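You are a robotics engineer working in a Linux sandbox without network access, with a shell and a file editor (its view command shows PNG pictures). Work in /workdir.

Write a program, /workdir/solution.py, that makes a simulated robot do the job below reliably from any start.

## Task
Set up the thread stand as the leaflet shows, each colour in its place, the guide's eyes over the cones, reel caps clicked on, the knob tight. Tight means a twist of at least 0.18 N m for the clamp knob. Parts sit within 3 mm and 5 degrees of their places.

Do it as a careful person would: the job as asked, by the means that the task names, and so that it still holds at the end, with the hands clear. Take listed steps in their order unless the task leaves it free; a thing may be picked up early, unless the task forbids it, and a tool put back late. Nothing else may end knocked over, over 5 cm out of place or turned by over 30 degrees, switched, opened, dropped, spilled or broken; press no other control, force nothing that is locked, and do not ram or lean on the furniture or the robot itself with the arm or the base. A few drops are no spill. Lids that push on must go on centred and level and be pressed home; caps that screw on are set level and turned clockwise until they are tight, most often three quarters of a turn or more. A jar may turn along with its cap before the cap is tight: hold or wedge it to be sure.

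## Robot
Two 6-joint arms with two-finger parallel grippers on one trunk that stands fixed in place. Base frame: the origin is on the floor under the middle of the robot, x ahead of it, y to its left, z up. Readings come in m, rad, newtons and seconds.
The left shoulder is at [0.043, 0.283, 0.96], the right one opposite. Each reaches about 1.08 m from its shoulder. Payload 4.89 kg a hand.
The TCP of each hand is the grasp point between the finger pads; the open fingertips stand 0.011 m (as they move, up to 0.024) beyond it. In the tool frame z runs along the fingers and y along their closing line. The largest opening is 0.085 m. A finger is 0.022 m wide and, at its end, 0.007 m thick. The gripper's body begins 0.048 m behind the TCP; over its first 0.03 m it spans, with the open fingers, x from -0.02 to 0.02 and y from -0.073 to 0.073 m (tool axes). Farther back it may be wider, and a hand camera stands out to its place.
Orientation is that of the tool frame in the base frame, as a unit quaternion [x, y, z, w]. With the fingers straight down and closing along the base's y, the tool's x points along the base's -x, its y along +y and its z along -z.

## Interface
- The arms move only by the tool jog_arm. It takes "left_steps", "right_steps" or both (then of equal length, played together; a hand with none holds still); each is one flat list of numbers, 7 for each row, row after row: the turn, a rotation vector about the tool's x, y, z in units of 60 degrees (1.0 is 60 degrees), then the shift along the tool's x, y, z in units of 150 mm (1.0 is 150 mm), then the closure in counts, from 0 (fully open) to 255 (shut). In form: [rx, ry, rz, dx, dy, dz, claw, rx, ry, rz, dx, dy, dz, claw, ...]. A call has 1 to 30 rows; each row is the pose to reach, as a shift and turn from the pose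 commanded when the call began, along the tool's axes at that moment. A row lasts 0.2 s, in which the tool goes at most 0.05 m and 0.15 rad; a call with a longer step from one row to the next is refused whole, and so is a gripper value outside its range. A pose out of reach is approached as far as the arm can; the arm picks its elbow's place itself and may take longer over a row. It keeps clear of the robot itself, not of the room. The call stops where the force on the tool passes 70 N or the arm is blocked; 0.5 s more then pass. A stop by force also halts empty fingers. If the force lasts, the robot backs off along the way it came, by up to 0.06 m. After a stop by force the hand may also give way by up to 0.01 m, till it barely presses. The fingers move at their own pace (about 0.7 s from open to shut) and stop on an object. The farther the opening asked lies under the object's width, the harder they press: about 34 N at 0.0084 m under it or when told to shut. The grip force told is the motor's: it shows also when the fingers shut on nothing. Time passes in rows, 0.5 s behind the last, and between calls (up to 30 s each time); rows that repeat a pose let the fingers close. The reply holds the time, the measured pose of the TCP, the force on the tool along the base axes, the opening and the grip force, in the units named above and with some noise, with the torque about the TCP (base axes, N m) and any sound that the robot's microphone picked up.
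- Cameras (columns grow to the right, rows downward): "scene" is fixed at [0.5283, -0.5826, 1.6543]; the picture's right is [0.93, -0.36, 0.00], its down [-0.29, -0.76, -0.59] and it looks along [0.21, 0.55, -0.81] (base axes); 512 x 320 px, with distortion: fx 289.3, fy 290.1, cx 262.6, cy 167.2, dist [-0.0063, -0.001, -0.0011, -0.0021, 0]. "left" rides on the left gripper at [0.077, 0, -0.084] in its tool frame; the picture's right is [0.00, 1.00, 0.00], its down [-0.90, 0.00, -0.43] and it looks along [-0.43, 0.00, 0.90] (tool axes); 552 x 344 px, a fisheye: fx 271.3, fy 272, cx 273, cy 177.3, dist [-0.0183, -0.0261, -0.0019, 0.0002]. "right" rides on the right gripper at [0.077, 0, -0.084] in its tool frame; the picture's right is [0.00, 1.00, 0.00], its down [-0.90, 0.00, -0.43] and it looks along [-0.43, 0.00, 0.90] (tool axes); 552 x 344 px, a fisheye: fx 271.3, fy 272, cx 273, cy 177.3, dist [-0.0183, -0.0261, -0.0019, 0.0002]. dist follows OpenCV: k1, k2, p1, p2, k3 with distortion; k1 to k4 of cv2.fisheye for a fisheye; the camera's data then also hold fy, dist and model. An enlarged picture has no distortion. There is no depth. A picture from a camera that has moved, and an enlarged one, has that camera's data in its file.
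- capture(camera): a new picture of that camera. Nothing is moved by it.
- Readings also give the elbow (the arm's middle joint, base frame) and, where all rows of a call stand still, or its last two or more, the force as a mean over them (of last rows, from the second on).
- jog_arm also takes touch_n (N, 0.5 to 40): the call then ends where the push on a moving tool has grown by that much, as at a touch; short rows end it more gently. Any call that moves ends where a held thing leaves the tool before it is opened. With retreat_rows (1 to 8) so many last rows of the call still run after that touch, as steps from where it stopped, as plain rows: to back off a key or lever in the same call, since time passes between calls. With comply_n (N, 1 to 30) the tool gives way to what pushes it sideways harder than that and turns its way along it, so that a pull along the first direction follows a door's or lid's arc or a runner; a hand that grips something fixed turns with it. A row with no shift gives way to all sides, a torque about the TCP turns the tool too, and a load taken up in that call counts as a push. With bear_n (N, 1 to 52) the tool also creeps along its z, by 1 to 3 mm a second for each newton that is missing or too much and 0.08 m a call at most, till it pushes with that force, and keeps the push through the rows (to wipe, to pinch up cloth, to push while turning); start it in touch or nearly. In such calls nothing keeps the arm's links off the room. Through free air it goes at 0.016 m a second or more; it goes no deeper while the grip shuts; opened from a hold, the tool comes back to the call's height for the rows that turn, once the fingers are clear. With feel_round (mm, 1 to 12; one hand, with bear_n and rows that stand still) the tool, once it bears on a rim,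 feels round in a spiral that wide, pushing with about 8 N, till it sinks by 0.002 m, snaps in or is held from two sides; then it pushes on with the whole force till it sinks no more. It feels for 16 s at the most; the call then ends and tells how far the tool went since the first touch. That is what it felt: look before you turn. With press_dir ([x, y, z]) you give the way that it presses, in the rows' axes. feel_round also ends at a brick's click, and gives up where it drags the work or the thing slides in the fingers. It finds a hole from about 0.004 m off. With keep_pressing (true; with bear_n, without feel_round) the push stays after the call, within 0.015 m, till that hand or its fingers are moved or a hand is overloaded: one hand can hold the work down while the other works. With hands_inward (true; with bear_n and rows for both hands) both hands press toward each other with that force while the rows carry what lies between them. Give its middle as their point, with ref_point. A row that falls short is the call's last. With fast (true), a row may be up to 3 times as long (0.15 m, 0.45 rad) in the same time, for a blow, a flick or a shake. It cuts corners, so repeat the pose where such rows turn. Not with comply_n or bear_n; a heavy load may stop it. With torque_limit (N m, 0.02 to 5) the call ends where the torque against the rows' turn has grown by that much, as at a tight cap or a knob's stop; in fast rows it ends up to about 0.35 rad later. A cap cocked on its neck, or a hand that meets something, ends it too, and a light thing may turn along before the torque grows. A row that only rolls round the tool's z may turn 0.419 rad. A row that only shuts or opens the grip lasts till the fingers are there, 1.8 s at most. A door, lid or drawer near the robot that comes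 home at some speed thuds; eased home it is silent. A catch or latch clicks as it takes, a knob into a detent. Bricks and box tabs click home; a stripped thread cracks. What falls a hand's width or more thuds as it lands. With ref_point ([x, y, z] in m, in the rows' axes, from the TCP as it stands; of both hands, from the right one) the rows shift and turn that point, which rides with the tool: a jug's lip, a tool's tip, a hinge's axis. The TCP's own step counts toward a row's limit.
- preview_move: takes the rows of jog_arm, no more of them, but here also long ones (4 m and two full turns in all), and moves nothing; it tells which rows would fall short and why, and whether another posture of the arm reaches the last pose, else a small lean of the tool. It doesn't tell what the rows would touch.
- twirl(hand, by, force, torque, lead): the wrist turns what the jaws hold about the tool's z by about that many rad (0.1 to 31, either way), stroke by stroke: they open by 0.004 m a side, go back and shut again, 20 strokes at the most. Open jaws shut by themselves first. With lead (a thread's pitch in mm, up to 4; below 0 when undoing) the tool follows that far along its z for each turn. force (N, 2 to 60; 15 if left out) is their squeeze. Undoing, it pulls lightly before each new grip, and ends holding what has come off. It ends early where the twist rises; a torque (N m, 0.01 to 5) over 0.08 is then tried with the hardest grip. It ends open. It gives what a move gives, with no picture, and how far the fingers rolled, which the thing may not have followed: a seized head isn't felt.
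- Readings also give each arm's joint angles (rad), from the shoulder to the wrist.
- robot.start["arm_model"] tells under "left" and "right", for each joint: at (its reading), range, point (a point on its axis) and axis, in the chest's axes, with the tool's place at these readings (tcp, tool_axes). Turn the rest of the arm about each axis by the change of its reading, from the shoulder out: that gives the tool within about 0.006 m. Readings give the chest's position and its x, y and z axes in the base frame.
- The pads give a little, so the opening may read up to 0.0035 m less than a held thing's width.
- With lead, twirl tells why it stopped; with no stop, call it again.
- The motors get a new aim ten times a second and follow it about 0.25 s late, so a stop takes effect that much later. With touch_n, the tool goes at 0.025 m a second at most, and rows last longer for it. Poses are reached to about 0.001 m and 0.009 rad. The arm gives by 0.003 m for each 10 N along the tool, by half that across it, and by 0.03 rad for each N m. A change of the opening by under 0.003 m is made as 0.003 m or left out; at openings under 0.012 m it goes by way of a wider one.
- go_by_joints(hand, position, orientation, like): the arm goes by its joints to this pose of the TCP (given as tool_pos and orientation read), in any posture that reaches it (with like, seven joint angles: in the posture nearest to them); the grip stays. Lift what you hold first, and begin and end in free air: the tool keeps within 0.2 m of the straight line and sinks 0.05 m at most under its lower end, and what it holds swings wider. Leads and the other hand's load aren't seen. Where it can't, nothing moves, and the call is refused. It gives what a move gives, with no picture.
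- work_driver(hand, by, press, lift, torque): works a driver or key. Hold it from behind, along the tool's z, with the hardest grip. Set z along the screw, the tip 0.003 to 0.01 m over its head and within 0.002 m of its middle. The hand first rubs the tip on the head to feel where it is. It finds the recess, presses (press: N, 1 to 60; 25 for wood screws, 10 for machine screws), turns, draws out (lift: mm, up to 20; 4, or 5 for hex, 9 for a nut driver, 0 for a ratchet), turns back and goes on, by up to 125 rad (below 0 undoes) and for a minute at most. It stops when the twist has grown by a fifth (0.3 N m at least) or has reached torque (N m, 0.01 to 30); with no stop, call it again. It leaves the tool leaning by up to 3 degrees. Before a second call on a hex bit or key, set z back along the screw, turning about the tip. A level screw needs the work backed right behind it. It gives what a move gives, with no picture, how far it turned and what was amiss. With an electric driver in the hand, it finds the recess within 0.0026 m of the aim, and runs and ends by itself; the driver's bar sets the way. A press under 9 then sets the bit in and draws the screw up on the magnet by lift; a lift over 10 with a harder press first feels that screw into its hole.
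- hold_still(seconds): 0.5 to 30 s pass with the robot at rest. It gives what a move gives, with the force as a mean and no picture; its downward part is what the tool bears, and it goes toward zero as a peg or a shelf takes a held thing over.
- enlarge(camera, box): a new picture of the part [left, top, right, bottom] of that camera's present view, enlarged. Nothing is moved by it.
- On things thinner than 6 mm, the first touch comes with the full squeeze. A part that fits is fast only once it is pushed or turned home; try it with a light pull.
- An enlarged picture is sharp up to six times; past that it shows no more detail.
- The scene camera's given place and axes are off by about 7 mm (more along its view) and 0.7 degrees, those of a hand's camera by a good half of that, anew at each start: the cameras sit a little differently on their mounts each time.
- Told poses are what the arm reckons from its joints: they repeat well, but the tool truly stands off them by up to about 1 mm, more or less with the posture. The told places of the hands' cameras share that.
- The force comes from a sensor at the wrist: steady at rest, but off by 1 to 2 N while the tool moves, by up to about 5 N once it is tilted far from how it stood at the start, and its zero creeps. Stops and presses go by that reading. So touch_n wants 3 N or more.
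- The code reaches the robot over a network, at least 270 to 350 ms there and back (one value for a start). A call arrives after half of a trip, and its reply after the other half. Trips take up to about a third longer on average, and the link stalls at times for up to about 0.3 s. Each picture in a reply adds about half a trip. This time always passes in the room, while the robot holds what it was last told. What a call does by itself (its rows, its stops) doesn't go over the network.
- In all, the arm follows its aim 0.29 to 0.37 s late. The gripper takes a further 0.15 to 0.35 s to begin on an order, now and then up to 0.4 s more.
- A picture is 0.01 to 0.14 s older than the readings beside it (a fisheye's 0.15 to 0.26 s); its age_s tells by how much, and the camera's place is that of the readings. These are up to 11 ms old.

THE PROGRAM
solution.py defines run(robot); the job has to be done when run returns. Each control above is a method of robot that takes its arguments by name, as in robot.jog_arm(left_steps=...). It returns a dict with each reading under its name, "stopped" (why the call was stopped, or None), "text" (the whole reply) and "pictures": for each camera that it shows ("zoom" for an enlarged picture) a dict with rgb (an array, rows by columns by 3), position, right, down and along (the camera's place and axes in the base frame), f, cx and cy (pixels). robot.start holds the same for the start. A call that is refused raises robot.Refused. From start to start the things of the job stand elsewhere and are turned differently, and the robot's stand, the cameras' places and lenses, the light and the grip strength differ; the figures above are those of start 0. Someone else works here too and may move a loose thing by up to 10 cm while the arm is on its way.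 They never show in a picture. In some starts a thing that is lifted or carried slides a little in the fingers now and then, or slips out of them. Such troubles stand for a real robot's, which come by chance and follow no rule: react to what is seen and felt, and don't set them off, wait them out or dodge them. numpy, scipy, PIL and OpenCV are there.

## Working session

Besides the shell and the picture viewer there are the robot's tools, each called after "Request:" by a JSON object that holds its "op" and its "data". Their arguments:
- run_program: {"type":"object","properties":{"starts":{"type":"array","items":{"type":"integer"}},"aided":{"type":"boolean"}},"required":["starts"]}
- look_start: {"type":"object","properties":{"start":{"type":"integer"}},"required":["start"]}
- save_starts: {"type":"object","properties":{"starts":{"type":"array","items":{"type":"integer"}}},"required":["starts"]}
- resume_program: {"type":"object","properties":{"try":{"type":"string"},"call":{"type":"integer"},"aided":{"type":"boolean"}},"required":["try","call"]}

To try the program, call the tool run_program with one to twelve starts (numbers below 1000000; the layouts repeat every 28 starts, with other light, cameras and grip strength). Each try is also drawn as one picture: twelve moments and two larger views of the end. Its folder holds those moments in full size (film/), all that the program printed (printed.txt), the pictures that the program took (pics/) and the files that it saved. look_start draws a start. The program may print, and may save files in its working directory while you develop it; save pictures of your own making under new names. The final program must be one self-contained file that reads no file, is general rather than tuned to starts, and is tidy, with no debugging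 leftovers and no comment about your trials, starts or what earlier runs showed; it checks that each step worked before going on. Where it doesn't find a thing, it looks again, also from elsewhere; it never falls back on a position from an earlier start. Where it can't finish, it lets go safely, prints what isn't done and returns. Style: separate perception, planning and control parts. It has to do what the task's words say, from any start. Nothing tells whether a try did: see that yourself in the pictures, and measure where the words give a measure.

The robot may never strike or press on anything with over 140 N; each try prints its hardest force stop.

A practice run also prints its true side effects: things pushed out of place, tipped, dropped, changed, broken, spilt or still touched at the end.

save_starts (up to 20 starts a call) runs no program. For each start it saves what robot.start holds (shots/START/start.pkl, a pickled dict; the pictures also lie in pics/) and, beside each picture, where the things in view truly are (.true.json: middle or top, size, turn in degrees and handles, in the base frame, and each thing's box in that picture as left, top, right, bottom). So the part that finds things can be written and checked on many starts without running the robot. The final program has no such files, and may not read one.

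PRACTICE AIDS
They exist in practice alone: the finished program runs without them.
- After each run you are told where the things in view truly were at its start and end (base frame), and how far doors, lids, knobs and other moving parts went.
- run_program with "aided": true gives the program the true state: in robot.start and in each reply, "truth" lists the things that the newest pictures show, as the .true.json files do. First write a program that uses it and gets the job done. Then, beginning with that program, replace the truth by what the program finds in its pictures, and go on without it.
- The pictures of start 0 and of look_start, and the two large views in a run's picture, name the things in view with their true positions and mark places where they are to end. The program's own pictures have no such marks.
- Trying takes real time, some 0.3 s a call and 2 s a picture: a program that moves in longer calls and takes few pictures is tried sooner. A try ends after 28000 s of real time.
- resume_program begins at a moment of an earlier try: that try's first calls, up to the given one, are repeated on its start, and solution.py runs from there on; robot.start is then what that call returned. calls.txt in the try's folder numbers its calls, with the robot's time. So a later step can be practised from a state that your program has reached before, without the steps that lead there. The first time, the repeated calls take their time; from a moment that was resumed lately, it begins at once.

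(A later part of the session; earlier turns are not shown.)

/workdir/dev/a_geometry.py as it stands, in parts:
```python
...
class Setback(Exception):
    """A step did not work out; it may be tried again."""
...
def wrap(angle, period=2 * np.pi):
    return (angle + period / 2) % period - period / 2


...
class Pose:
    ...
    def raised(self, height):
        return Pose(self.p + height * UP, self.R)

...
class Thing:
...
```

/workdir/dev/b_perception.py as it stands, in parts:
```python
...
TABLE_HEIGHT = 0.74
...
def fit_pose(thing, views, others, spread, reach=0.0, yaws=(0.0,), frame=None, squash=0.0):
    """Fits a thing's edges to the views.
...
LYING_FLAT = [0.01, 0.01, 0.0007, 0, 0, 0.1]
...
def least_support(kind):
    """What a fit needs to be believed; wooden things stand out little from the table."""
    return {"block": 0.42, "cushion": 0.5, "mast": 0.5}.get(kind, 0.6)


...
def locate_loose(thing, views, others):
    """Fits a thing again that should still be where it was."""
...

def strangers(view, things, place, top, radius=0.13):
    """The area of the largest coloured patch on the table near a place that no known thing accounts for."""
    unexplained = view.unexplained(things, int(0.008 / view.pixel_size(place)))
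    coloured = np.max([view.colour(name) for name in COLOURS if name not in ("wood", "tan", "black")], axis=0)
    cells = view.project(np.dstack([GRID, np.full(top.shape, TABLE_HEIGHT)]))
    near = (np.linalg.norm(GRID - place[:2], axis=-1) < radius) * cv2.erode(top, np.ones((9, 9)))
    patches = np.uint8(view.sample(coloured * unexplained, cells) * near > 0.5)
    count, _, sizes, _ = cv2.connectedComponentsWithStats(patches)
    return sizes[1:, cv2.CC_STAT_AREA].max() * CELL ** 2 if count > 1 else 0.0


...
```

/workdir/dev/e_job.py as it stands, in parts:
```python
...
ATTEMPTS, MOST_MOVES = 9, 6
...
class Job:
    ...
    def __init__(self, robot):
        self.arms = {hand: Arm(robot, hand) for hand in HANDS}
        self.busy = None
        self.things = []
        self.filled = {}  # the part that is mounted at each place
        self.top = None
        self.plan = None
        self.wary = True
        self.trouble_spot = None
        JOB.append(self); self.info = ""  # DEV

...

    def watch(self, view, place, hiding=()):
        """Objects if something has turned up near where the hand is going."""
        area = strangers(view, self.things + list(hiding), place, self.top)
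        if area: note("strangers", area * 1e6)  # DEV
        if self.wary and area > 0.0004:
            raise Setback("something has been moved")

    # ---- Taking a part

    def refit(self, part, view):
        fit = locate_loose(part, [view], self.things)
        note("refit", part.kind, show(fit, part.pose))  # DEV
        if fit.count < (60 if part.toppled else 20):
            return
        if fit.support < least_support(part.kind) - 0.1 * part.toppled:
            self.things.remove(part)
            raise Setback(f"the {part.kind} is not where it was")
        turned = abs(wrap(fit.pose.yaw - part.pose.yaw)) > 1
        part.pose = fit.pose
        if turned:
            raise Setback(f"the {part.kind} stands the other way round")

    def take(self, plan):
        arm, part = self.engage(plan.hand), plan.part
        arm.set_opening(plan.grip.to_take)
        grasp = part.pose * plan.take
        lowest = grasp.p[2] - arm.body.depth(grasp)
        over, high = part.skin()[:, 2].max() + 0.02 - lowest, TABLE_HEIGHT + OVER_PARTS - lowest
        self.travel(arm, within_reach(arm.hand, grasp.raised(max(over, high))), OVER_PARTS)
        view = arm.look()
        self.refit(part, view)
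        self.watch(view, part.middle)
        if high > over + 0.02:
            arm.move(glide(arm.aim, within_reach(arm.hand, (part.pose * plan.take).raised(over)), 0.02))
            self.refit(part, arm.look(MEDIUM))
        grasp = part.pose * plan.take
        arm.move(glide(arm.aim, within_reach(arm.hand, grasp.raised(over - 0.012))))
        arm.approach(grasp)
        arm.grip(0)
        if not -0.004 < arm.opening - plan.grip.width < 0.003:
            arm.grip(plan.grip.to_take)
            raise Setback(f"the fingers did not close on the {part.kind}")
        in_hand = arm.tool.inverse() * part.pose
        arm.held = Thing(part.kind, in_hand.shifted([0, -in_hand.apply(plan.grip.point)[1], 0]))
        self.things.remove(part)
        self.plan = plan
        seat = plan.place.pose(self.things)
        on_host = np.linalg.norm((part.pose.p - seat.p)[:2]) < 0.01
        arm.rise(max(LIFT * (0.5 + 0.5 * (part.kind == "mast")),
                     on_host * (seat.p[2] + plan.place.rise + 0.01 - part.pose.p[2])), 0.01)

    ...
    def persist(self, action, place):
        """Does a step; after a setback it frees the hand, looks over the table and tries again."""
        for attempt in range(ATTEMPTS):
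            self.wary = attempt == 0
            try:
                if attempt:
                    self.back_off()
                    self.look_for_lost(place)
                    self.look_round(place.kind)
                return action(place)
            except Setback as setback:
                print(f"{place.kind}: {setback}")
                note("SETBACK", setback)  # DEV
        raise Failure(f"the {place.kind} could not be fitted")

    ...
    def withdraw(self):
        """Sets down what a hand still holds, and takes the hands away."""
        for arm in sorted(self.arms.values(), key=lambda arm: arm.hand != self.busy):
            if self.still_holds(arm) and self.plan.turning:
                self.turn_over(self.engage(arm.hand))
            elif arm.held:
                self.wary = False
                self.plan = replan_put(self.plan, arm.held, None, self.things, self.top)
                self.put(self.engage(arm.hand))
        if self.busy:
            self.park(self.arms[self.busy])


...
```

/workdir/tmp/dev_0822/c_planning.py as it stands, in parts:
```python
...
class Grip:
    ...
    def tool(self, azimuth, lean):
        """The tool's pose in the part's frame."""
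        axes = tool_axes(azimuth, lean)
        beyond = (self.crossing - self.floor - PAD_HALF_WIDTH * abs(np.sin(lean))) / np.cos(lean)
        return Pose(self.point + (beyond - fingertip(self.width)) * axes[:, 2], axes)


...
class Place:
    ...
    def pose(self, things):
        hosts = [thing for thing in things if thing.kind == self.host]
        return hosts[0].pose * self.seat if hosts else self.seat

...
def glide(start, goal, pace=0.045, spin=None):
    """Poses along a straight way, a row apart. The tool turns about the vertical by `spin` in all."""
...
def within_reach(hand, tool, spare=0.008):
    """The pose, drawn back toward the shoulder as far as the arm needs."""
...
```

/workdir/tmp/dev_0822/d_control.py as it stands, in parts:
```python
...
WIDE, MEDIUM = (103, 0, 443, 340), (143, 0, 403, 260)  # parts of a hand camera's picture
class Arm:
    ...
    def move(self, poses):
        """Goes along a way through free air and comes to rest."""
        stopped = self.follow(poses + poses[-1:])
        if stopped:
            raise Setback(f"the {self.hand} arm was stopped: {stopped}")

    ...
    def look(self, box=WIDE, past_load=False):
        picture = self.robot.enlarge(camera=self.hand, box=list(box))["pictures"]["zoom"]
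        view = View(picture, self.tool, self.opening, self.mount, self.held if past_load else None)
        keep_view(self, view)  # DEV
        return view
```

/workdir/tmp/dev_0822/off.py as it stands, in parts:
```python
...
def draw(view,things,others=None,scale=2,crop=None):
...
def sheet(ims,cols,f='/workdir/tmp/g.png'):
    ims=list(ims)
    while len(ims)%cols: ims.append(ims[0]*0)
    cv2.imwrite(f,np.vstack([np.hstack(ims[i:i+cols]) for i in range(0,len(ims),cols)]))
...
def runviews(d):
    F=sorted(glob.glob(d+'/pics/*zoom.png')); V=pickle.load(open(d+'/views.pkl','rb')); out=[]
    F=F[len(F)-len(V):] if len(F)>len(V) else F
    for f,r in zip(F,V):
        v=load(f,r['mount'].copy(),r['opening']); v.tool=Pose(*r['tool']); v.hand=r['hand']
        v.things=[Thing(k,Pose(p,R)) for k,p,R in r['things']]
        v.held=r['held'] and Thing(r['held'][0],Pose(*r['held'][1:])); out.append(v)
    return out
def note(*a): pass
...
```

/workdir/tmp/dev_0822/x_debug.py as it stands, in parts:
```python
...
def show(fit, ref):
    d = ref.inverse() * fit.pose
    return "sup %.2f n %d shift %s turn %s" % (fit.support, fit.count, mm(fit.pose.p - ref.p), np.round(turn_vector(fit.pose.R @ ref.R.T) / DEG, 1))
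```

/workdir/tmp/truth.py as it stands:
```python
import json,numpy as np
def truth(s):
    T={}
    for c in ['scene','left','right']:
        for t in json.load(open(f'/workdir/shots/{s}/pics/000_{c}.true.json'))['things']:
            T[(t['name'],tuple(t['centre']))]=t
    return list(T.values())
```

View /workdir/runs/029_start3/film.png

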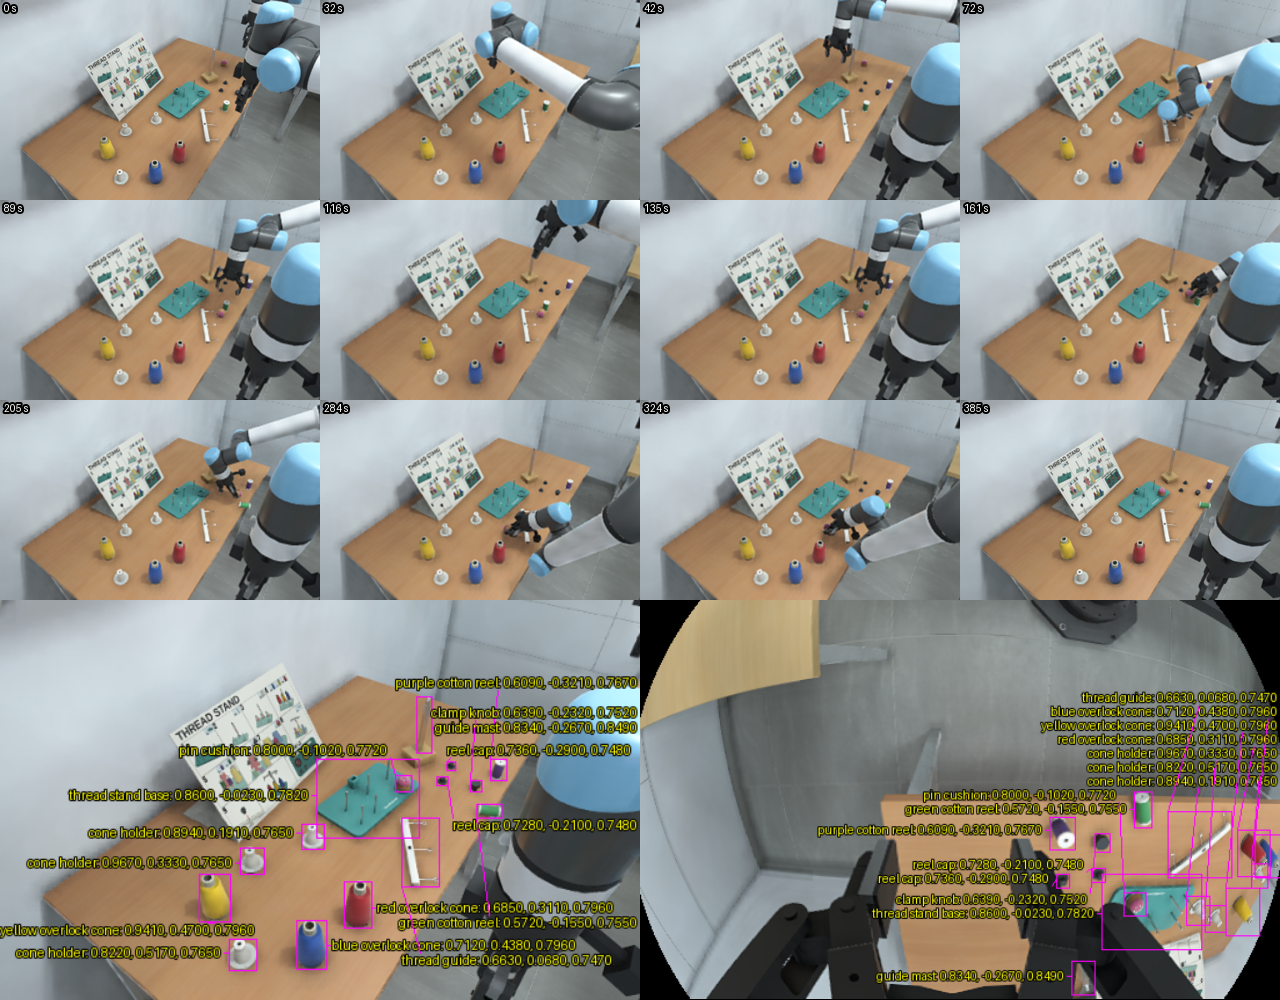

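```bash
cd /workdir; sed -n '/NOW LOST/,$p' runs/029_start3/log.txt | grep -v "^    [a-z]" | head -60 | cut -c1-200; ls runs/029_start3/film; sed -n 38,70p runs/029_start3/calls.txt | cut -c1-200; cat dev/d_control.py
```

```text
SAY NOW LOST
SETBACK there is no way to bring the cushion to its place
  jog right 5 {}  t 99.1 p [ 0.6448 -0.0289  0.9534] off [-0.4 -0.1 -0.1] F [ 1.2 -0.4  0. ] M [ 0.05  0.16 -0.01] open 0.0853 []
  jog right 19 {}  t 104.0 p [ 0.6553 -0.1402  1.1873] off [ 0.2658 -0.2     0.1769] F [1.1 0.9 0.3] M [-0.13  0.19 -0.05] open 0.0853 []
  view 10 t 104.0
  jog right 12 {}  t 107.9 p [ 0.6543 -0.4199  1.1874] off [-0.7342  0.1     0.2769] F [ 0.6  0.6 -0.1] M [-0.09  0.1  -0.04] open 0.0853 []
  view 11 t 107.9
  jog right 12 {}  t 111.8 p [ 0.4194 -0.4996  1.1204] off [-0.6  0.4  0.4] F [ 1.  -0.1  1.1] M [ 0.02  0.17 -0.03] open 0.0853 []
  jog left 16 {}  t 116.0 p [0.6549 0.1394 1.1874] off [-0.1342 -0.6     0.2769] F [-0.1  1.2  0. ] M [-0.2   0.01 -0.07] open 0.0853 []
  view 12 t 116.0
  jog left 12 {}  t 120.1 p [0.6547 0.42   1.1868] off [-0.3342  0.     -0.3231] F [-0.3  0.4  0. ] M [-0.07 -0.05 -0.03] open 0.0853 []
  view 13 t 120.1
  jog left 12 {}  t 125.4 p [0.4202 0.4999 1.1201] off [ 0.2 -0.1  0.1] F [0.3 0.3 0.2] M [-0.04  0.06 -0.02] open 0.0853 []
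  jog right 19 {}  t 130.3 p [ 0.618  -0.011   0.9162] off [ 0.0197 -0.4414 -1.1456] F [0.4 1.3 0.8] M [-0.21  0.08 -0.04] open 0.0853 []
  view 14 t 130.3
  jog right 16 {}  t 135.2 p [ 0.6399 -0.0231  0.9171] off [ 0.5701 -0.2152 -0.2456] F [-0.3  0.1  0.8] M [-0.02 -0.03 -0.02] open 0.0853 []
  view 15 t 135.2
   ways [(np.float32(0.96), 188, 90), (np.float32(0.96), 187, 90), (np.float32(0.95), 182, 90), (np.float32(0.55), 128, 180), (np.float32(0.54), 177, 90), (np.float32(0.44), 176, 90)]
SAY    examined cushion sup 0.96 187 [ 0.6443 -0.0358  0.76  ] tilt 90
SAY    looked round: base 0.91 missing []
== cushion right cost 2.9 Grip(width=0.04, floor=0, crossing=0.012, azimuths=None, offset=0.0, cost=0.0, spare=0.016) 0.0 None
  jog right 10 {}  t 142.5 p [ 0.6443 -0.0183  0.8894] off [ 0.1077 -0.4889 -0.2182] F [-2.1  1.5  1.5] M [-0.12 -0.26  0.15] open 0.0563 []
  view 16 t 142.5
refit cushion sup 0.96 n 96 shift [ 0.2 -0.9 -0.2] turn [-0. -0.  0.]
  jog right 5 {}  t 145.2 p [ 0.6447 -0.0191  0.815 ] off [ 0.2933 -0.4164  0.3368] F [-2.4  1.5  1.1] M [-0.15 -0.31  0.18] open 0.0563 []
  view 17 t 145.2
refit cushion sup 0.80 n 91 shift [-0.7  0.6 -0.1] turn [ 0.   0.  -0.1]
  jog right 2 {}  t 147.2 p [ 0.6435 -0.0187  0.8023] off [-0.1897 -0.6361 -0.2838] F [-2.4  1.8  1.1] M [-0.18 -0.29  0.19] open 0.0563 []
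  jog right 7 {'touch_n': 4.5}  t 149.6 p [ 0.6441 -0.0182  0.7721] off [ 0.4103 -0.1361 -0.4071] F [-1.5  1.9  1.8] M [-0.17 -0.19  0.11] open 0.0563 []
  jog right 1 {}  t 151.9 p [ 0.6441 -0.0182  0.7721] off [ 0.4103 -0.1361 -0.4071] F [-1.6  1.9  1.6] M [-0.19 -0.21  0.12] open 0.0397 []
  jog right 4 {}  t 153.7 p [ 0.6438 -0.0182  0.7925] off [ 0.1103 -0.1361 -0.0071] F [-2.3  1.5  0.1] M [-0.21 -0.28  0.14] open 0.0397 []
  jog right 24 {}  t 159.6 p [ 0.6572 -0.1622  0.7915] off [ 0.4751 -0.4172  6.862 ] F [ 6.   2.  19.8] M [-0.09  1.09  0.09] open 0.0397 []
  jog right 7 {'touch_n': 4.0} stopped in row 1 (right hand): the force on the tool changed by as much as was asked; the commanded pose now l t 160.9 p [ 0.6572 -0.1623  0.7918] off [ 0.4751 -0.5172 2
  jog right 1 {}  t 162.7 p [ 0.657  -0.1624  0.7917] off [-0.2058 -0.1949 -0.1015] F [3.9 1.6 0.6] M [-0.2   0.45  0.12] open 0.0484 []
  jog right 6 {}  t 164.9 p [ 0.6567 -0.1621  0.8509] off [-0.3     0.3    -0.9985] F [3.9 1.7 0.1] M [-0.19  0.41  0.11] open 0.0484 []
  jog right 12 {}  t 168.4 p [ 0.65   -0.1588  0.951 ] off [-0.4832  0.5303 -0.4696] F [-0.3  0.1  0.5] M [-0.04 -0.01 -0.04] open 0.0853 []
  view 18 t 168.4
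  jog right 16 {}  t 173.1 p [ 0.6585 -0.1364  0.9509] off [-0.4148 -0.2354 -0.5696] F [-1.1  0.   0.7] M [ 0.   -0.14  0.04] open 0.0853 []
  view 19 t 173.1
   ways [(np.float32(0.31), 183, 90), (np.float32(0.3), 179, 90), (np.float32(0.28), 178, 90), (np.float32(0.25), 179, 90), (np.float32(0.21), 190, 90), (np.float32(0.2), 178, 90)]
SAY    examined cushion sup 0.60 185 [ 0.6258 -0.1876  0.7593] tilt 90
== cushion right cost 4.9 Grip(width=0.04, floor=0, crossing=0.012, azimuths=None, offset=0.0, cost=0.0, spare=0.016) 0.0 None
  jog right 20 {}  t 194.3 p [ 0.6432 -0.1716  0.8902] off [-0.3034  0.486  -0.12  ] F [-2.1 -0.6  1.7] M [ 0.13 -0.34  0.09] open 0.0563 []
  view 20 t 194.3
refit cushion sup 0.75 n 100 shift [ 0.3 -1.3  0.2] turn [-0.  -0.  -0.2]
strangers 399.99999999999994
  jog right 5 {}  t 197.1 p [ 0.6436 -0.1728  0.8171] off [-0.1995  0.5914  1.8555] F [-3.  -0.8  9.3] M [ 0.24 -0.23  0.15] open 0.0568 []
  view 21 t 197.1
refit cushion sup 0.56 n 98 shift [-0.2  0.6  0.7] turn [ 0.  -0.  -0.5]
  jog right 2 {}  t 199.0 p [ 0.6434 -0.1728  0.803 ] off [-0.3515  0.1992 -0.9611] F [-3.4 -0.6  0.9] M [ 0.12 -0.46  0.16] open 0.0563 []
  jog right 6 {'touch_n': 4.5}  t 201.2 p [ 0.6441 -0.1726  0.7761] off [ 0.3485  0.3992 -0.668 ] F [-3.4 -0.8  1.5] M [ 0.15 -0.47  0.15] open 0.0563 []
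  jog right 1 {}  t 203.7 p [ 0.6441 -0.1726  0.7763] off [ 0.3485  0.3992 -0.468 ] F [-3.5 -0.5  1.9] M [ 0.14 -0.49  0.16] open 0.0397 []
  jog right 4 {}  t 205.4 p [ 0.6437 -0.1729  0.7959] off [-0.0515  0.0992 -0.868 ] F [-3.1 -0.2 -0.3] M [-0.01 -0.34  0.14] open 0.0397 []
  jog right 22 {}  t 210.9 p [0.7162 0.1654 0.791 ] off [ 0.5942  0.1218 -0.2191] F [3.  1.4 1.4] M [-0.26  0.48  0.04] open 0.0397 []
  jog right 7 {'touch_n': 4.0} stopped in row 3 (right hand): the force on the tool changed by as much as was asked; the commanded pose now l t 212.5 p [0.7163 0.1653 0.7851] off [ 0.6942  0.0218 11.8
  jog right 1 {}  t 214.2 p [0.7163 0.1653 0.7851] off [ 0.6353  0.0097 -0.0032] F [2.8 1.8 1.4] M [-0.3   0.41  0.01] open 0.0484 []
  jog right 5 {}  t 216.2 p [0.7162 0.1649 0.8392] off [-0.1    -0.4     0.2471] F [2.9 2.  0. ] M [-0.25  0.36  0.  ] open 0.0484 []
  jog right 28 {}  t 222.8 p [ 0.4194 -0.5004  1.1184] off [-0.6 -0.4 -1.6] F [-0.2  1.1  0.6] M [-0.15 -0.02 -0.03] open 0.0484 []
  jog left 17 {}  t 227.4 p [0.7088 0.1755 0.9372] off [-0.5401 -0.0401 -0.4798] F [ 0.1  0.6 -0.4] M [-0.12  0.03 -0.02] open 0.0853 []
  view 22 t 227.4
00_0s.png
01_32s.png
02_42s.png
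03_72s.png
04_89s.png
05_116s.png
06_135s.png
07_161s.png
08_205s.png
09_284s.png
10_324s.png
11_385s.png
38 116.0 s jog_arm
39 116.4 s enlarge
40 120.1 s jog_arm
41 120.5 s enlarge
42 125.4 s jog_arm
43 130.3 s jog_arm
44 130.7 s enlarge
45 135.2 s jog_arm
46 135.5 s enlarge
47 142.5 s jog_arm
48 142.9 s enlarge
49 145.2 s jog_arm
50 145.6 s enlarge
51 147.2 s jog_arm
52 149.6 s jog_arm
53 151.9 s jog_arm
54 153.7 s jog_arm
55 159.6 s jog_arm
56 160.9 s jog_arm
57 162.7 s jog_arm
58 164.9 s jog_arm
59 168.4 s jog_arm
60 168.8 s enlarge
61 173.1 s jog_arm
62 173.5 s enlarge
63 194.3 s jog_arm
64 194.8 s enlarge
65 197.1 s jog_arm
66 197.4 s enlarge
67 199.0 s jog_arm
68 201.2 s jog_arm
69 203.7 s jog_arm
70 205.4 s jog_arm


# ======================================================================================
# Control
# ======================================================================================

WIDE, MEDIUM = (103, 0, 443, 340), (143, 0, 403, 260)  # parts of a hand camera's picture


class Arm:
    """One arm with its gripper and camera. Rows count from the commanded pose, so that is kept track of."""

    def __init__(self, robot, hand):
        self.robot, self.hand = robot, hand
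        self.reply = robot.start
        self.aim = self.tool
        self.claw = 0
        self.mount = np.zeros(6)
        self.held = None

    def reading(self, name):
        return np.array(self.reply[f"{self.hand}_{name}"], float)

    @property
    def tool(self):
        return Pose(self.reading("tool_pos"), Rotation.from_quat(self.reading("orientation")).as_matrix())

    @property
    def opening(self):
        return float(self.reading("opening"))

    @property
    def load(self):
        """The held thing where it is now."""
        return Thing(self.held.kind, self.tool * self.held.pose)

    @property
    def body(self):
        return Body(self.hand, max(self.opening, WIDEST * (1 - self.claw / 255)), self.held)

    def set_opening(self, opening):
        """Takes effect with the next rows."""
        self.claw = float(np.clip(255 * (1 - opening / WIDEST), 0, 255))

    def rows(self, poses):
        steps = []
        for pose in poses:
            step = self.aim.inverse() * pose
            steps += [*turn_vector(step.R) / (60 * DEG), *step.p / 0.15, self.claw]
        return {f"{self.hand}_steps": [float(value) for value in steps]}

    def take_reply(self, reply, asked, free):
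        """Notes a reply. In free air the aim is drawn toward the measured pose, so that it cannot drift."""
        self.reply = reply
        error = asked.inverse() * self.tool
        astray = np.linalg.norm(error.p) > 0.002 or np.linalg.norm(turn_vector(error.R)) > 0.015
        share = 1.0 if reply["stopped"] or (free and astray) else 0.15 * free
        self.aim = asked * Pose(share * error.p, turn(share * turn_vector(error.R)))

    def follow(self, poses, free=True, **options):
        """Goes through the poses, a row each; tells why the arm stopped, if it did."""
        rows, last = [], self.aim
        for pose in poses:
            rows += glide(last, pose, 0.049)
            last = pose
        while rows:
            turned = [np.linalg.norm(turn_vector(self.aim.R.T @ row.R)) > 2.9 for row in rows[:28]]
            count = turned.index(True) if any(turned) else len(turned)
            part, rows = rows[:count], rows[count:]
            self.take_reply(self.robot.jog_arm(**self.rows(part), **options), part[-1], free)
            note("  jog", self.hand, len(part), {k: v for k, v in options.items() if k != "press_dir"}, (self.reply["stopped"] or "")[:110], "t", self.reply.get("t"), "p", self.tool.p, "off", 1000 * (self.tool.p - part[-1].p), "F", self.reading("contact_force"), "M", self.reading("moment"), "open %.4f" % self.opening, [l for l in self.reply["text"].splitlines() if l.startswith("heard")])  # DEV
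            if self.reply["stopped"]:
                return self.reply["stopped"]
        return None

    def move(self, poses):
        """Goes along a way through free air and comes to rest."""
        stopped = self.follow(poses + poses[-1:])
        if stopped:
            raise Setback(f"the {self.hand} arm was stopped: {stopped}")

    def grip(self, opening):
        """Opens or shuts the fingers where the hand stands."""
        self.set_opening(opening)
        self.follow([self.aim], free=False)

    def feel_along(self, poses, force):
        """Goes along a straight way till something is touched; tells whether it was."""
        start, way = self.aim, poses[-1].p - self.aim.p
        if not self.follow(poses, free=False, touch_n=force):
            return False
        if "measured" not in self.reply["stopped"]:
            self.aim = Pose(start.p + way * (way @ (self.tool.p - start.p)) / (way @ way), self.aim.R)
        return True

    def approach(self, goal):
        """Goes straight to the goal, where nothing should be in the way."""
        if self.feel_along(glide(self.aim, goal, 0.005), 4.5):
            raise Setback(f"the {self.hand} hand touched something on its way")

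    def bear_down(self, force, spiral):
        """Pushes down with that force and feels round for the way in."""
        down = [float(value) for value in self.aim.R.T @ -UP]
        self.follow([self.aim] * 4, free=False, bear_n=force, feel_round=spiral, press_dir=down)
        self.aim = self.tool

    def swing(self, axis, angle, pace, **options):
        """Turns the hand about an upright axis; tells why it stopped, if it did."""
        count = int(np.ceil(abs(angle) / pace))
        rows = [self.aim.nudged([0, 0, 0, 0, 0, angle * (i + 1) / count], Pose(axis)) for i in range(count)]
        return self.follow(rows, free=False, **options)

    def twist(self, axis):
        """The torque on the tool about an upright axis."""
        return self.reading("moment")[2] + np.cross(self.tool.p - axis, self.reading("contact_force"))[2]

    def wrench(self, axis, angle, torque):
        """Shuts the fingers and turns by `angle` at most, in steps; tells whether `torque` was met at rest."""
        self.follow([self.aim] * 3, free=False)
        unloaded, way, left = self.twist(axis), np.sign(angle), abs(angle)
        self.grip(0)
        while True:
            met = way * (unloaded - self.twist(axis))
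            note("wrench left %.1f met %.3f az %.1f" % (left / DEG, met, azimuth_of(self.tool) / DEG))  # DEV
            if met >= torque or left <= 0:
                return met >= torque
            step = min(np.clip(7 * (torque - met), 0.8, 2.0) * DEG, left)
            self.follow([self.aim.nudged([0, 0, 0, 0, 0, way * step], Pose(axis))] * 3, free=False)
            left -= step

    def rise(self, height, pace=0.015):
        self.move([within_reach(self.hand, pose) for pose in glide(self.aim, self.aim.raised(height), pace)])

    def heard(self, sound):
        return any(sound in line for line in self.reply["text"].splitlines() if line.startswith("heard"))

    def look(self, box=WIDE, past_load=False):
        picture = self.robot.enlarge(camera=self.hand, box=list(box))["pictures"]["zoom"]
        view = View(picture, self.tool, self.opening, self.mount, self.held if past_load else None)
        keep_view(self, view)  # DEV
        return view
```

```bash
cd /workdir; grep -n -E "green reel|view (9|15) " runs/029_start3/log.txt; cat > tmp/t61.py <<'E'
exec(open('/workdir/dev/off.py').read())
V=runviews('/workdir/runs/029_start3')
ims=[cv2.resize(draw(V[k],[t for t in V[k].things if t.kind in('green reel','knob','cushion')],V[k].things,1),(400,400)) for k in (14,15,16,17,18,19)]
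ims+=[cv2.resize(cv2.imread('/workdir/runs/029_start3/film/'+f)[60:260,270:470],(400,400),interpolation=cv2.INTER_CUBIC) for f in ('06_135s.png','07_161s.png','08_205s.png')]
sheet(ims,3)
print(cv2.imread('/workdir/runs/029_start3/film/06_135s.png').shape)
E
python tmp/t61.py
```

```text
18:    green reel [ 0.6451 -0.0767  0.7403] 0
41:    green reel [ 0.6461 -0.077   0.741 ] 0
71:  view 9 t 89.1
91:  view 15 t 135.2
102:    green reel [ 0.6462 -0.077   0.7407] 0
(400, 640, 3)
```

View /workdir/tmp/g.png

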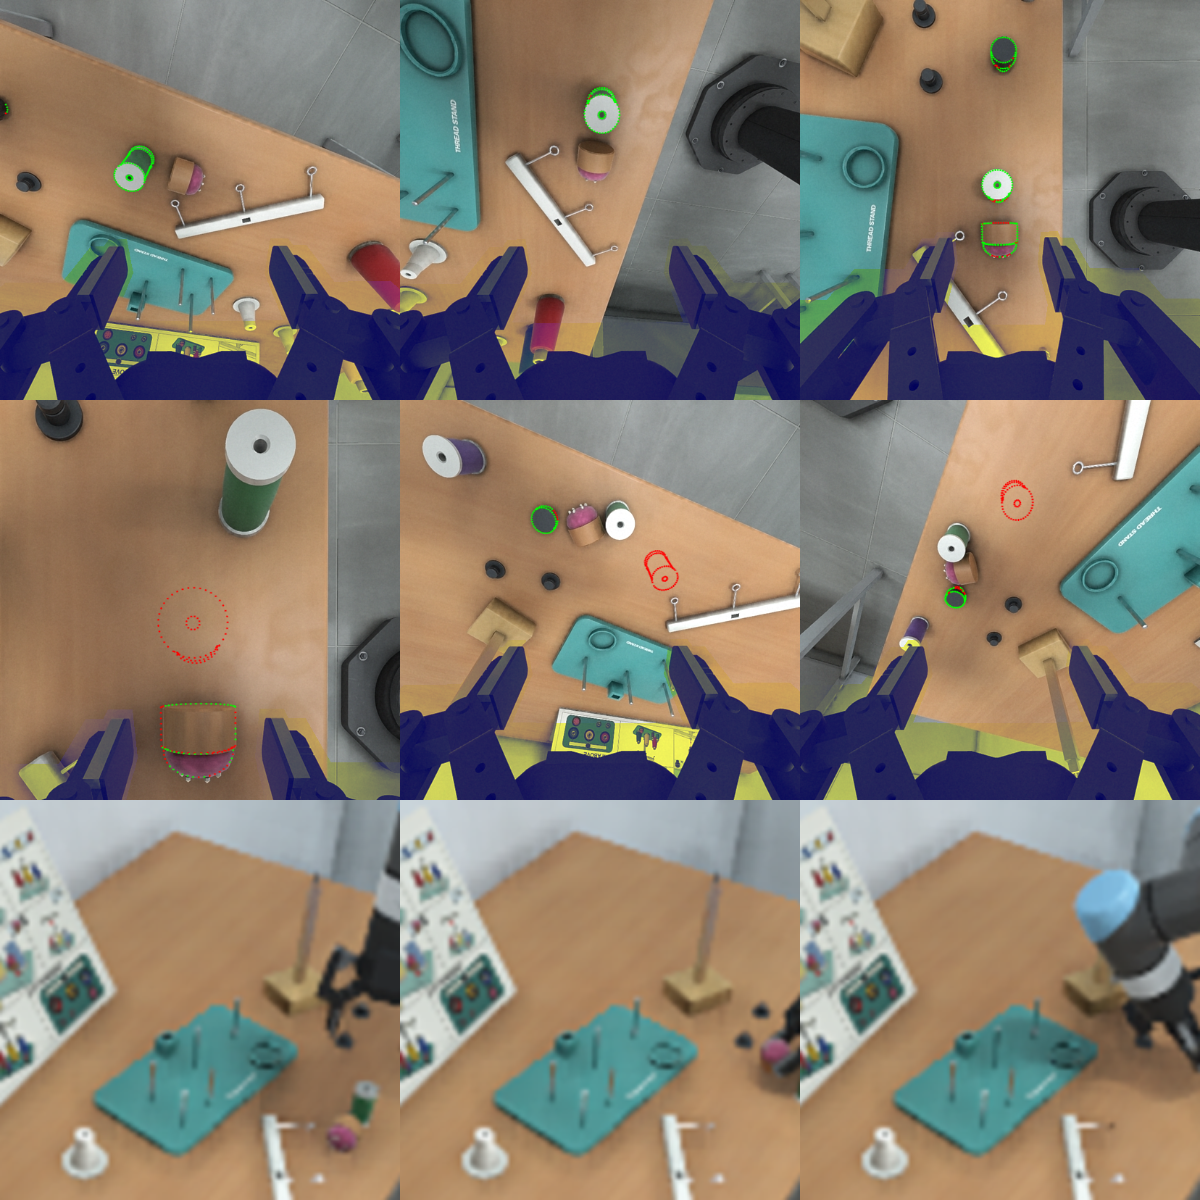

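```bash
cd /workdir; grep -h -E "not where|has been moved" runs/02[0-9]_*/printed.txt runs/01[4-9]_*/printed.txt | sed 's/^[a-z ]*: //' | sort | uniq -c | sort -rn; echo; for f in runs/02[0-5]_*/log.txt runs/019_*/log.txt; do awk -v f=$f '/^==/{n=0;cur=$2" "$3} /^refit/{n++} /SETBACK.*(not where|has been moved)/{print f, cur, "look", n, $0}' $f; done | cut -c1-150
```

```text
     23 the mast is not where it was
     15 the holder is not where it was
     13 the base is not where it was
     11 the guide is not where it was
     10 something has been moved
      4 the red cone is not where it was
      2 the knob is not where it was
      1 the green reel is not where it was
      1 the cap is not where it was
      1 the blue cone is not where it was
      1 green reel the green reel is not where it was

runs/020_start100/log.txt guide left look 2 SETBACK the guide is not where it was
runs/020_start113/log.txt holder left look 2 SETBACK the holder is not where it was
runs/020_start117/log.txt knob right look 2 SETBACK the knob is not where it was
runs/021_start103/log.txt holder left look 2 SETBACK the holder is not where it was
runs/021_start120/log.txt holder left look 2 SETBACK the holder is not where it was
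runs/021_start127/log.txt green reel look 2 SETBACK the green reel is not where it was
runs/021_start130/log.txt holder left look 2 SETBACK the holder is not where it was
runs/021_start132/log.txt red cone look 1 SETBACK the red cone is not where it was
runs/021_start135/log.txt holder left look 1 SETBACK something has been moved
runs/021_start138/log.txt yellow cone look 1 SETBACK something has been moved
runs/021_start139/log.txt holder left look 2 SETBACK the holder is not where it was
runs/023_start127/log.txt holder left look 2 SETBACK the holder is not where it was
runs/024_start15/log.txt red cone look 1 SETBACK the red cone is not where it was
runs/024_start17/log.txt holder left look 2 SETBACK the holder is not where it was
runs/025_start10/log.txt holder left look 2 SETBACK something has been moved
runs/025_start10/log.txt guide right look 2 SETBACK the mast is not where it was
runs/025_start10/log.txt guide right look 2 SETBACK the mast is not where it was
runs/025_start10/log.txt guide right look 2 SETBACK the mast is not where it was
runs/025_start10/log.txt guide right look 2 SETBACK the mast is not where it was
runs/025_start10/log.txt guide right look 2 SETBACK the mast is not where it was
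runs/025_start10/log.txt guide right look 2 SETBACK the mast is not where it was
runs/025_start10/log.txt guide right look 2 SETBACK the mast is not where it was
runs/025_start10/log.txt guide right look 2 SETBACK the mast is not where it was
runs/025_start10/log.txt guide right look 2 SETBACK the mast is not where it was
runs/025_start22/log.txt holder right look 1 SETBACK the holder is not where it was
runs/019_start61/log.txt knob right look 2 SETBACK the guide is not where it was
runs/019_start61/log.txt knob right look 2 SETBACK the base is not where it was
runs/019_start61/log.txt knob right look 2 SETBACK the guide is not where it was
runs/019_start66/log.txt red cone look 1 SETBACK the red cone is not where it was
runs/019_start70/log.txt holder left look 2 SETBACK the holder is not where it was
runs/019_start70/log.txt knob left look 2 SETBACK the guide is not where it was
runs/019_start70/log.txt knob left look 2 SETBACK the base is not where it was
runs/019_start70/log.txt knob left look 2 SETBACK the base is not where it was
runs/019_start96/log.txt holder left look 2 SETBACK the holder is not where it was
```

```bash
cd /workdir; cat > tmp/t62.py <<'E'
exec(open('/workdir/dev/off.py').read())
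import time
res=[]
for d in sys.argv[1:]:
    V=runviews(d); L=open(d+'/log.txt').read().splitlines()
    ks=[]
    for n,l in enumerate(L):
        if l.startswith('  view') and L[n+1].startswith(('refit','held')): ks.append(int(l.split()[1]))
    t0=time.time()
    for k in ks:
        v=V[k]; th=v.things; base=th[0]
        hid=[Thing(v.held.kind,v.tool*v.held.pose)] if v.held else []
        for t in th[1:]:
            if t.pose.p[2]>TABLE_HEIGHT+0.009 or t.kind=='leaflet' or np.linalg.norm((t.pose.p-v.tool.p)[:2])>0.25: continue
            f=fit_pose(t,[v],th+hid,LYING_FLAT[:5]+[0],0.008)
            res.append((d[5:],k,t.kind,f.count,round(float(f.support),2)))
    print(d,len(ks),'%.2f s per view'%((time.time()-t0)/len(ks)))
print(len(res))
for r in sorted([r for r in res if r[3]>=25 and r[4]<0.55],key=lambda r:r[4]): print(r)
E
(python tmp/t62.py runs/029_start3 runs/021_start103 runs/021_start120 runs/021_start135 runs/021_start138 runs/021_start132 > tmp/o1.txt &  python tmp/t62.py runs/021_start106 runs/021_start109 runs/021_start125 runs/021_start133 runs/020_start100 runs/020_start117  > tmp/o2.txt; wait); cat tmp/o1.txt tmp/o2.txt
```

```text
runs/029_start3 13 0.06 s per view
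runs/021_start103 46 0.05 s per view
runs/021_start120 44 0.04 s per view
runs/021_start135 41 0.08 s per view
runs/021_start138 40 0.06 s per view
runs/021_start132 41 0.05 s per view
718
('029_start3', 17, 'green reel', 88, 0.0)
('021_start103', 10, 'holder', 78, 0.0)
('021_start120', 14, 'holder', 79, 0.0)
('021_start132', 22, 'red cone', 127, 0.15)
('021_start138', 8, 'block', 26, 0.44)
('021_start138', 16, 'block', 32, 0.45)
('021_start138', 20, 'block', 28, 0.51)
('021_start138', 31, 'block', 32, 0.51)
('021_start138', 6, 'block', 30, 0.53)
('021_start138', 7, 'block', 32, 0.54)Traceback (most recent call last):
  File "/workdir/tmp/t62.py", line 5, in <module>
    V=runviews(d); L=open(d+'/log.txt').read().splitlines()
  File "<string>", line 50, in runviews
FileNotFoundError: [Errno 2] No such file or directory: 'runs/021_start106/views.pkl'
```

```bash
cd /workdir; D=$(ls -d runs/02[0-4]_*/views.pkl runs/028_*/views.pkl | xargs -n1 dirname); n=$(echo "$D" | wc -l); (python tmp/t62.py $(echo "$D" | head -$((n/2))) > tmp/o1.txt 2>&1 &  python tmp/t62.py $(echo "$D" | tail -$((n-n/2)))  > tmp/o2.txt 2>&1; wait); cat tmp/o1.txt tmp/o2.txt | grep -v "per view" | awk -F, '{if ($5+0<0.42) print}' | head -120
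```

```text
1952
('020_start113', 14, 'holder', 67, 0.0)
('020_start117', 55, 'knob', 70, 0.0)
('021_start103', 10, 'holder', 78, 0.0)
('021_start120', 14, 'holder', 79, 0.0)
('020_start100', 51, 'guide', 86, 0.03)
('021_start130', 18, 'holder', 78, 0.08)
('021_start139', 10, 'holder', 78, 0.09)
('021_start132', 22, 'red cone', 127, 0.15)
1878
('021_start143', 30, 'guide', 31, 0.0)
('021_start143', 33, 'guide', 44, 0.0)
('028_start14', 28, 'holder', 78, 0.0)
('028_start12', 77, 'cap', 40, 0.02)
('024_start17', 25, 'holder', 78, 0.04)
('028_start14', 6, 'mast', 112, 0.04)
('021_start143', 29, 'red cone', 128, 0.05)
('028_start22', 6, 'mast', 108, 0.06)
('023_start127', 24, 'holder', 65, 0.09)
('021_start143', 29, 'blue cone', 127, 0.11)
('021_start143', 32, 'blue cone', 127, 0.12)
('024_start15', 33, 'red cone', 126, 0.13)
('028_start14', 6, 'block', 31, 0.13)
('028_start26', 6, 'block', 29, 0.14)
('028_start26', 6, 'mast', 127, 0.15)
('028_start22', 6, 'block', 25, 0.18)
('028_start12', 56, 'cap', 29, 0.22)
('028_start9', 6, 'mast', 132, 0.26)
('021_start143', 32, 'yellow cone', 128, 0.27)
('028_start9', 6, 'block', 30, 0.27)
('028_start12', 6, 'mast', 130, 0.31)
('028_start12', 6, 'block', 27, 0.36)
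```

```bash
cd /workdir; cat > tmp/t63.py <<'E'
exec(open('/workdir/dev/off.py').read())
ims=[]
for d,k in (('021_start143',29),('021_start143',30),('021_start143',32),('021_start143',33),('028_start12',56),('028_start12',77)):
    V=runviews('/workdir/runs/'+d); v=V[k]
    ims.append(cv2.resize(draw(v,[t for t in v.things[1:] if t.pose.p[2]<.749 and t.kind!='leaflet'],v.things,1),(450,450)))
sheet(ims,3)
E
python tmp/t63.py; cat runs/021_start143/printed.txt; grep -n -E "SAY|SETBACK|view (28|29|30|32|33) " runs/021_start143/log.txt | cut -c1-140 | head -30
```

```text
holder: the left arm was stopped: stopped in row 8 (left hand): the held thing left the tool; the commanded pose is now the measured one
The thread stand is set up.
32:SAY calibrated 0.92 [ 0.8598 -0.0224  0.7399] -97.0 [ 1.4 -2.7 -3.4 -3.9 -6.2 -0.9] [ 0.3 -2.3  8.8 -1.6 -2.3  4.1]
71:SAY mast r25 tries 0 h -0.2>-0.2 | sup 0.96 [-0.3  0.1  0.9] tilt 0.4 yaw 0.6
95:SAY holder l5 tries 0 h -0.1>-0.1 | sup 0.90 [ 0.7 -0.  -0.1] tilt 0.1 yaw 0.0
118:SAY holder l15 tries 0 h 0.4>0.4 | sup 0.85 [ 0.7  0.1 -0.2] tilt 0.2 yaw -0.0
131:SETBACK the left arm was stopped: stopped in row 8 (left hand): the held thing left the tool; the commanded pose is now the measured one
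148:SAY    examined holder sup 0.92 [0.8919 0.1738 0.7401] tilt 0
166:SAY    looked round: base 0.89 missing []
187:  view 28 t 241.3
189:SAY holder l20 tries 0 h 0.3>0.3 | sup 0.82 [-1.3  0.1 -0.4] tilt 0.2 yaw -0.0
192:  view 29 t 246.4
199:  view 30 t 258.4
209:SAY red cone l10 tries 0 h 0.0>0.0 | sup 0.98 [ 0.1 -0.1  1.1] tilt 0.5 yaw -0.0
212:  view 32 t 276.2
219:  view 33 t 290.8
229:SAY yellow cone l15 tries 0 h -0.2>-0.2 | sup 0.99 [0.1 0.4 1.3] tilt 0.5 yaw -0.0
249:SAY blue cone l25 tries 0 h -0.2>-0.2 | sup 0.97 [-0.4 -0.5  0.5] tilt 0.5 yaw -0.0
272:SAY green reel l5 tries 0 h 0.4>0.4 | sup 0.95 [0.7 0.  0.7] tilt 0.8 yaw 0.0
296:SAY purple reel r5 tries 0 h 0.2>0.2 | sup 0.98 [0.4 0.  0.3] tilt 0.4 yaw 0.0
321:SAY cap l10 tries 0 h 1.6>0.1 | sup 0.98 [-0.6  0.3  0.7] tilt 0.4 yaw 0.0
346:SAY cap r0 tries 0 h 1.0>0.0 | sup 0.88 [-0.2  0.   0.4] tilt 0.3 yaw 0.0
369:SAY cushion r15 tries 0 h 1.3>1.3 | sup 0.88 [ 0.3 -0.2  1.4] tilt 0.4 yaw 0.0
392:SAY guide r-35 tries 0 h 0.8>0.8 | sup 0.96 [1.8 0.9 1.7] tilt 1.0 yaw 0.2
427:SAY knob r25 tries 2 h 6.0>6.0 | sup 0.84 [ 0.6 -0.5  4.5] tilt 0.7 yaw -0.0
433:SAY knob height 5.9, guide askew -0.3
1927:SAY tight after 6.05 turns
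1934:SAY knob height 0.0, guide askew -6.5
1940:SAY knob height 0.1, guide askew -6.3
1958:SAY knob height 0.0, guide askew -1.9
1972:SAY knob height 0.3, guide askew -2.0
1986:SAY knob height 0.3, guide askew -1.9
```

View /workdir/tmp/g.png

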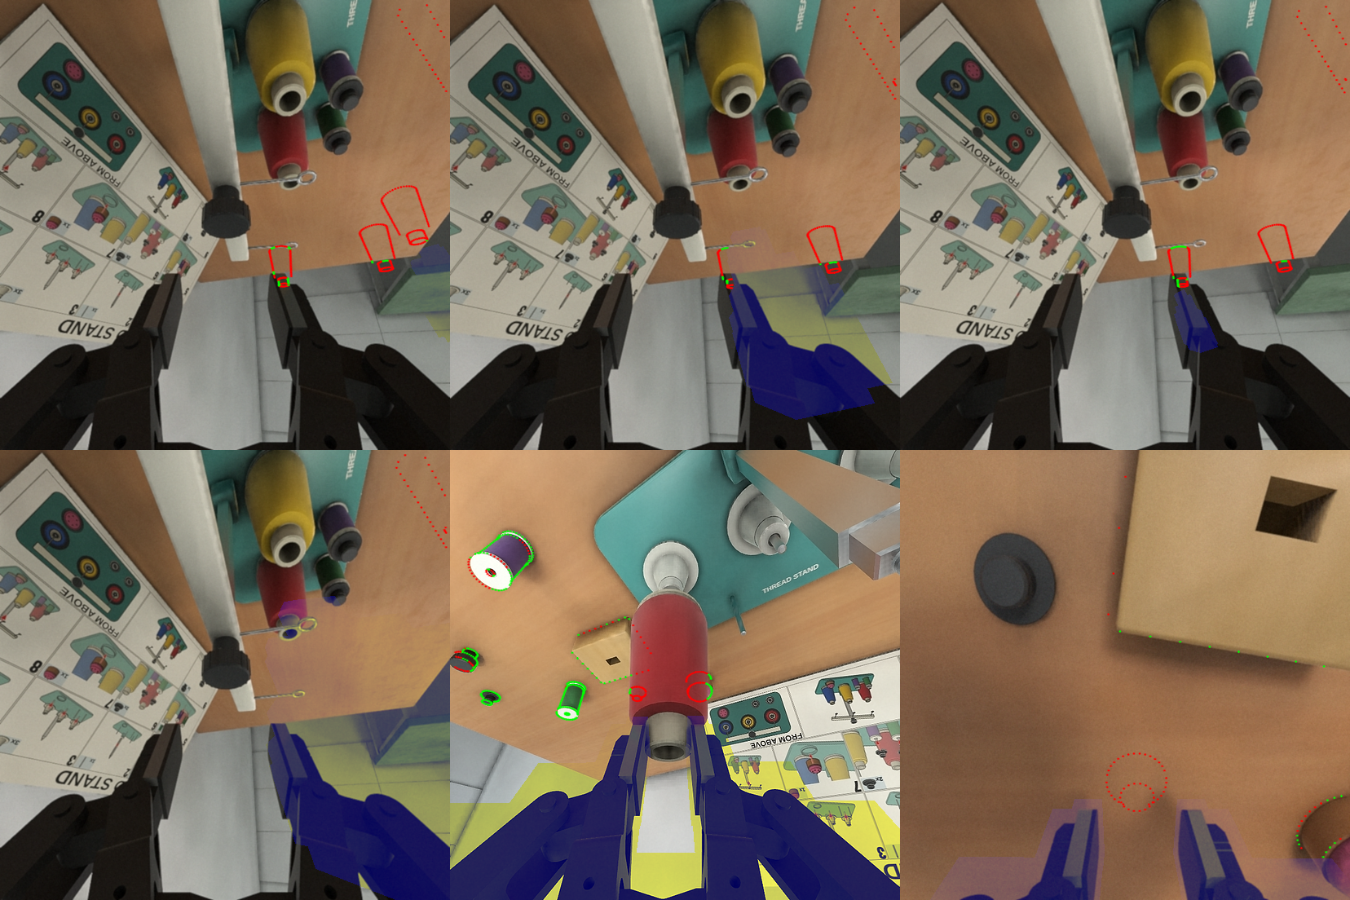

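```bash
cd /workdir; python - <<'E'
p='dev/b_perception.py'; s=open(p).read()
s=s.replace('''def strangers(view, things, place, top, radius=0.13):''','''def vanished(thing, view, others):
    """Whether a thing ought to show plainly in the view, and does not."""
    fit = fit_pose(thing, [view], others, LYING_FLAT[:5] + [0], 0.008)
    return fit.count > 35 and fit.support < 0.3


def strangers(view, things, place, top, radius=0.13):''')
open(p,'w').write(s)
p='dev/e_job.py'; s=open(p).read()
old=s[s.index('    def watch('):s.index('    # ---- Taking a part')]
new='''    def watch(self, view, place, hiding=()):
        """Objects if something has turned up, or gone from its place, near where the hand is going."""
        things = self.things + list(hiding)
        near = [thing for thing in self.loose if thing.kind != "leaflet" and abs(thing.pose.p[2] - TABLE_HEIGHT) < 0.009
                and np.linalg.norm((thing.pose.p - place)[:2]) < 0.25]
        if self.objections and (strangers(view, things, place, self.top) > 0.0004
                                or any(vanished(thing, view, things) for thing in near)):
            self.objections -= 1
            raise Setback("something has been moved")

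'''
s=s.replace(old,new)
s=s.replace("        self.wary = True\n","        self.objections = 0  # how often the present step may still be broken off because something has been moved\n")
s=s.replace('''        for attempt in range(ATTEMPTS):
            self.wary = attempt == 0
''','''        self.objections = 2
        for attempt in range(ATTEMPTS):
''')
s=s.replace("                self.wary = False\n","                self.objections = 0\n")
s=s.replace('''        view = arm.look()
        self.refit(part, view)
        self.watch(view, part.middle)
        if high > over + 0.02:
            arm.move(glide(arm.aim, within_reach(arm.hand, (part.pose * plan.take).raised(over)), 0.02))
            self.refit(part, arm.look(MEDIUM))
''','''        self.refit(part, arm.look())
        if high > over + 0.02:
            arm.move(glide(arm.aim, within_reach(arm.hand, (part.pose * plan.take).raised(over)), 0.02))
            self.refit(part, arm.look(MEDIUM))
''')
old=s[s.index('    def refit('):s.index('    def take(')]
new='''    def refit(self, part, view):
        """Brings the pose of the part up to date, and minds its neighbours."""
        fit = locate_loose(part, [view], self.things)
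        note("refit", part.kind, show(fit, part.pose))  # DEV
        if fit.count >= (60 if part.toppled else 20):
            if fit.support < least_support(part.kind) - 0.1 * part.toppled:
                self.things.remove(part)
                raise Setback(f"the {part.kind} is not where it was")
            turned = abs(wrap(fit.pose.yaw - part.pose.yaw)) > 1
            part.pose = fit.pose
            if turned:
                raise Setback(f"the {part.kind} stands the other way round")
        self.watch(view, part.middle)

'''
s=s.replace(old,new)
open(p,'w').write(s)
E
grep -n "wary" dev/*.py; grep -n "def turn_over" -A12 dev/e_job.py;  grep -n "def put" -A14 dev/e_job.py
```

```text
dev/x_exp3.py:5:    job = Job(robot); job.survey(); self = job; job.wary = False
361:    def turn_over(self, arm):
362-        """Sets a part that had toppled down in its new way, and looks how it has settled."""
363-        goal = self.plan.place.seat * self.plan.put
364-        self.travel(arm, goal.raised(HOVER), OVER_PARTS)
365-        self.lower(arm, goal, HOVER, -0.002, (0,), 4.0)
366-        part = self.let_go(arm, arm.load.pose)
367-        self.things.remove(part)
368-        heading = np.arctan2(part.pose.R[1, 2], part.pose.R[0, 2])
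369-        if not self.examine(part.kind, [Pose(part.pose.apply(FALLEN[part.kind][1] * UP), yaw_turn(heading))]):
370-            raise Setback(f"the {part.kind} has not stayed where it was set down")
371-
372-    def confirm(self, part, place, views, felt_home):
373-        """Counts the part as mounted if the views show it in its place; gives where they show it, if anywhere."""
347:    def put(self, arm):
348-        """Sets the held part down as planned; gives it, and whether it was felt to reach its seat."""
349-        plan, place = self.plan, self.plan.place
350-        hover = (place.pose(self.things) * plan.put).raised(place.hover)
351-        self.travel(arm, hover.shifted(self.sidestep(place)), OVER_PARTS)
352-        goal = self.sight(arm, place)
353-        goal, height = self.enter(arm, place, goal, plan.drop or -0.007)
354-        first = height  # DEV
355-        if place.host and place.kind != "knob":
356-            self.press_home(arm, place, goal, height)
357-        self.info = "%s %s%d tries %d h %.1f>%.1f" % (place.kind, arm.hand[0], round(np.arcsin(-plan.take.R[2, 0]) / DEG), self.tries, 1000 * first, 1000 * (arm.tool.p[2] - goal.p[2]))  # DEV
358-        felt_home = arm.tool.p[2] - goal.p[2] < SEATED
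359-        return self.let_go(arm, goal * arm.held.pose), felt_home
360-
361-    def turn_over(self, arm):
```

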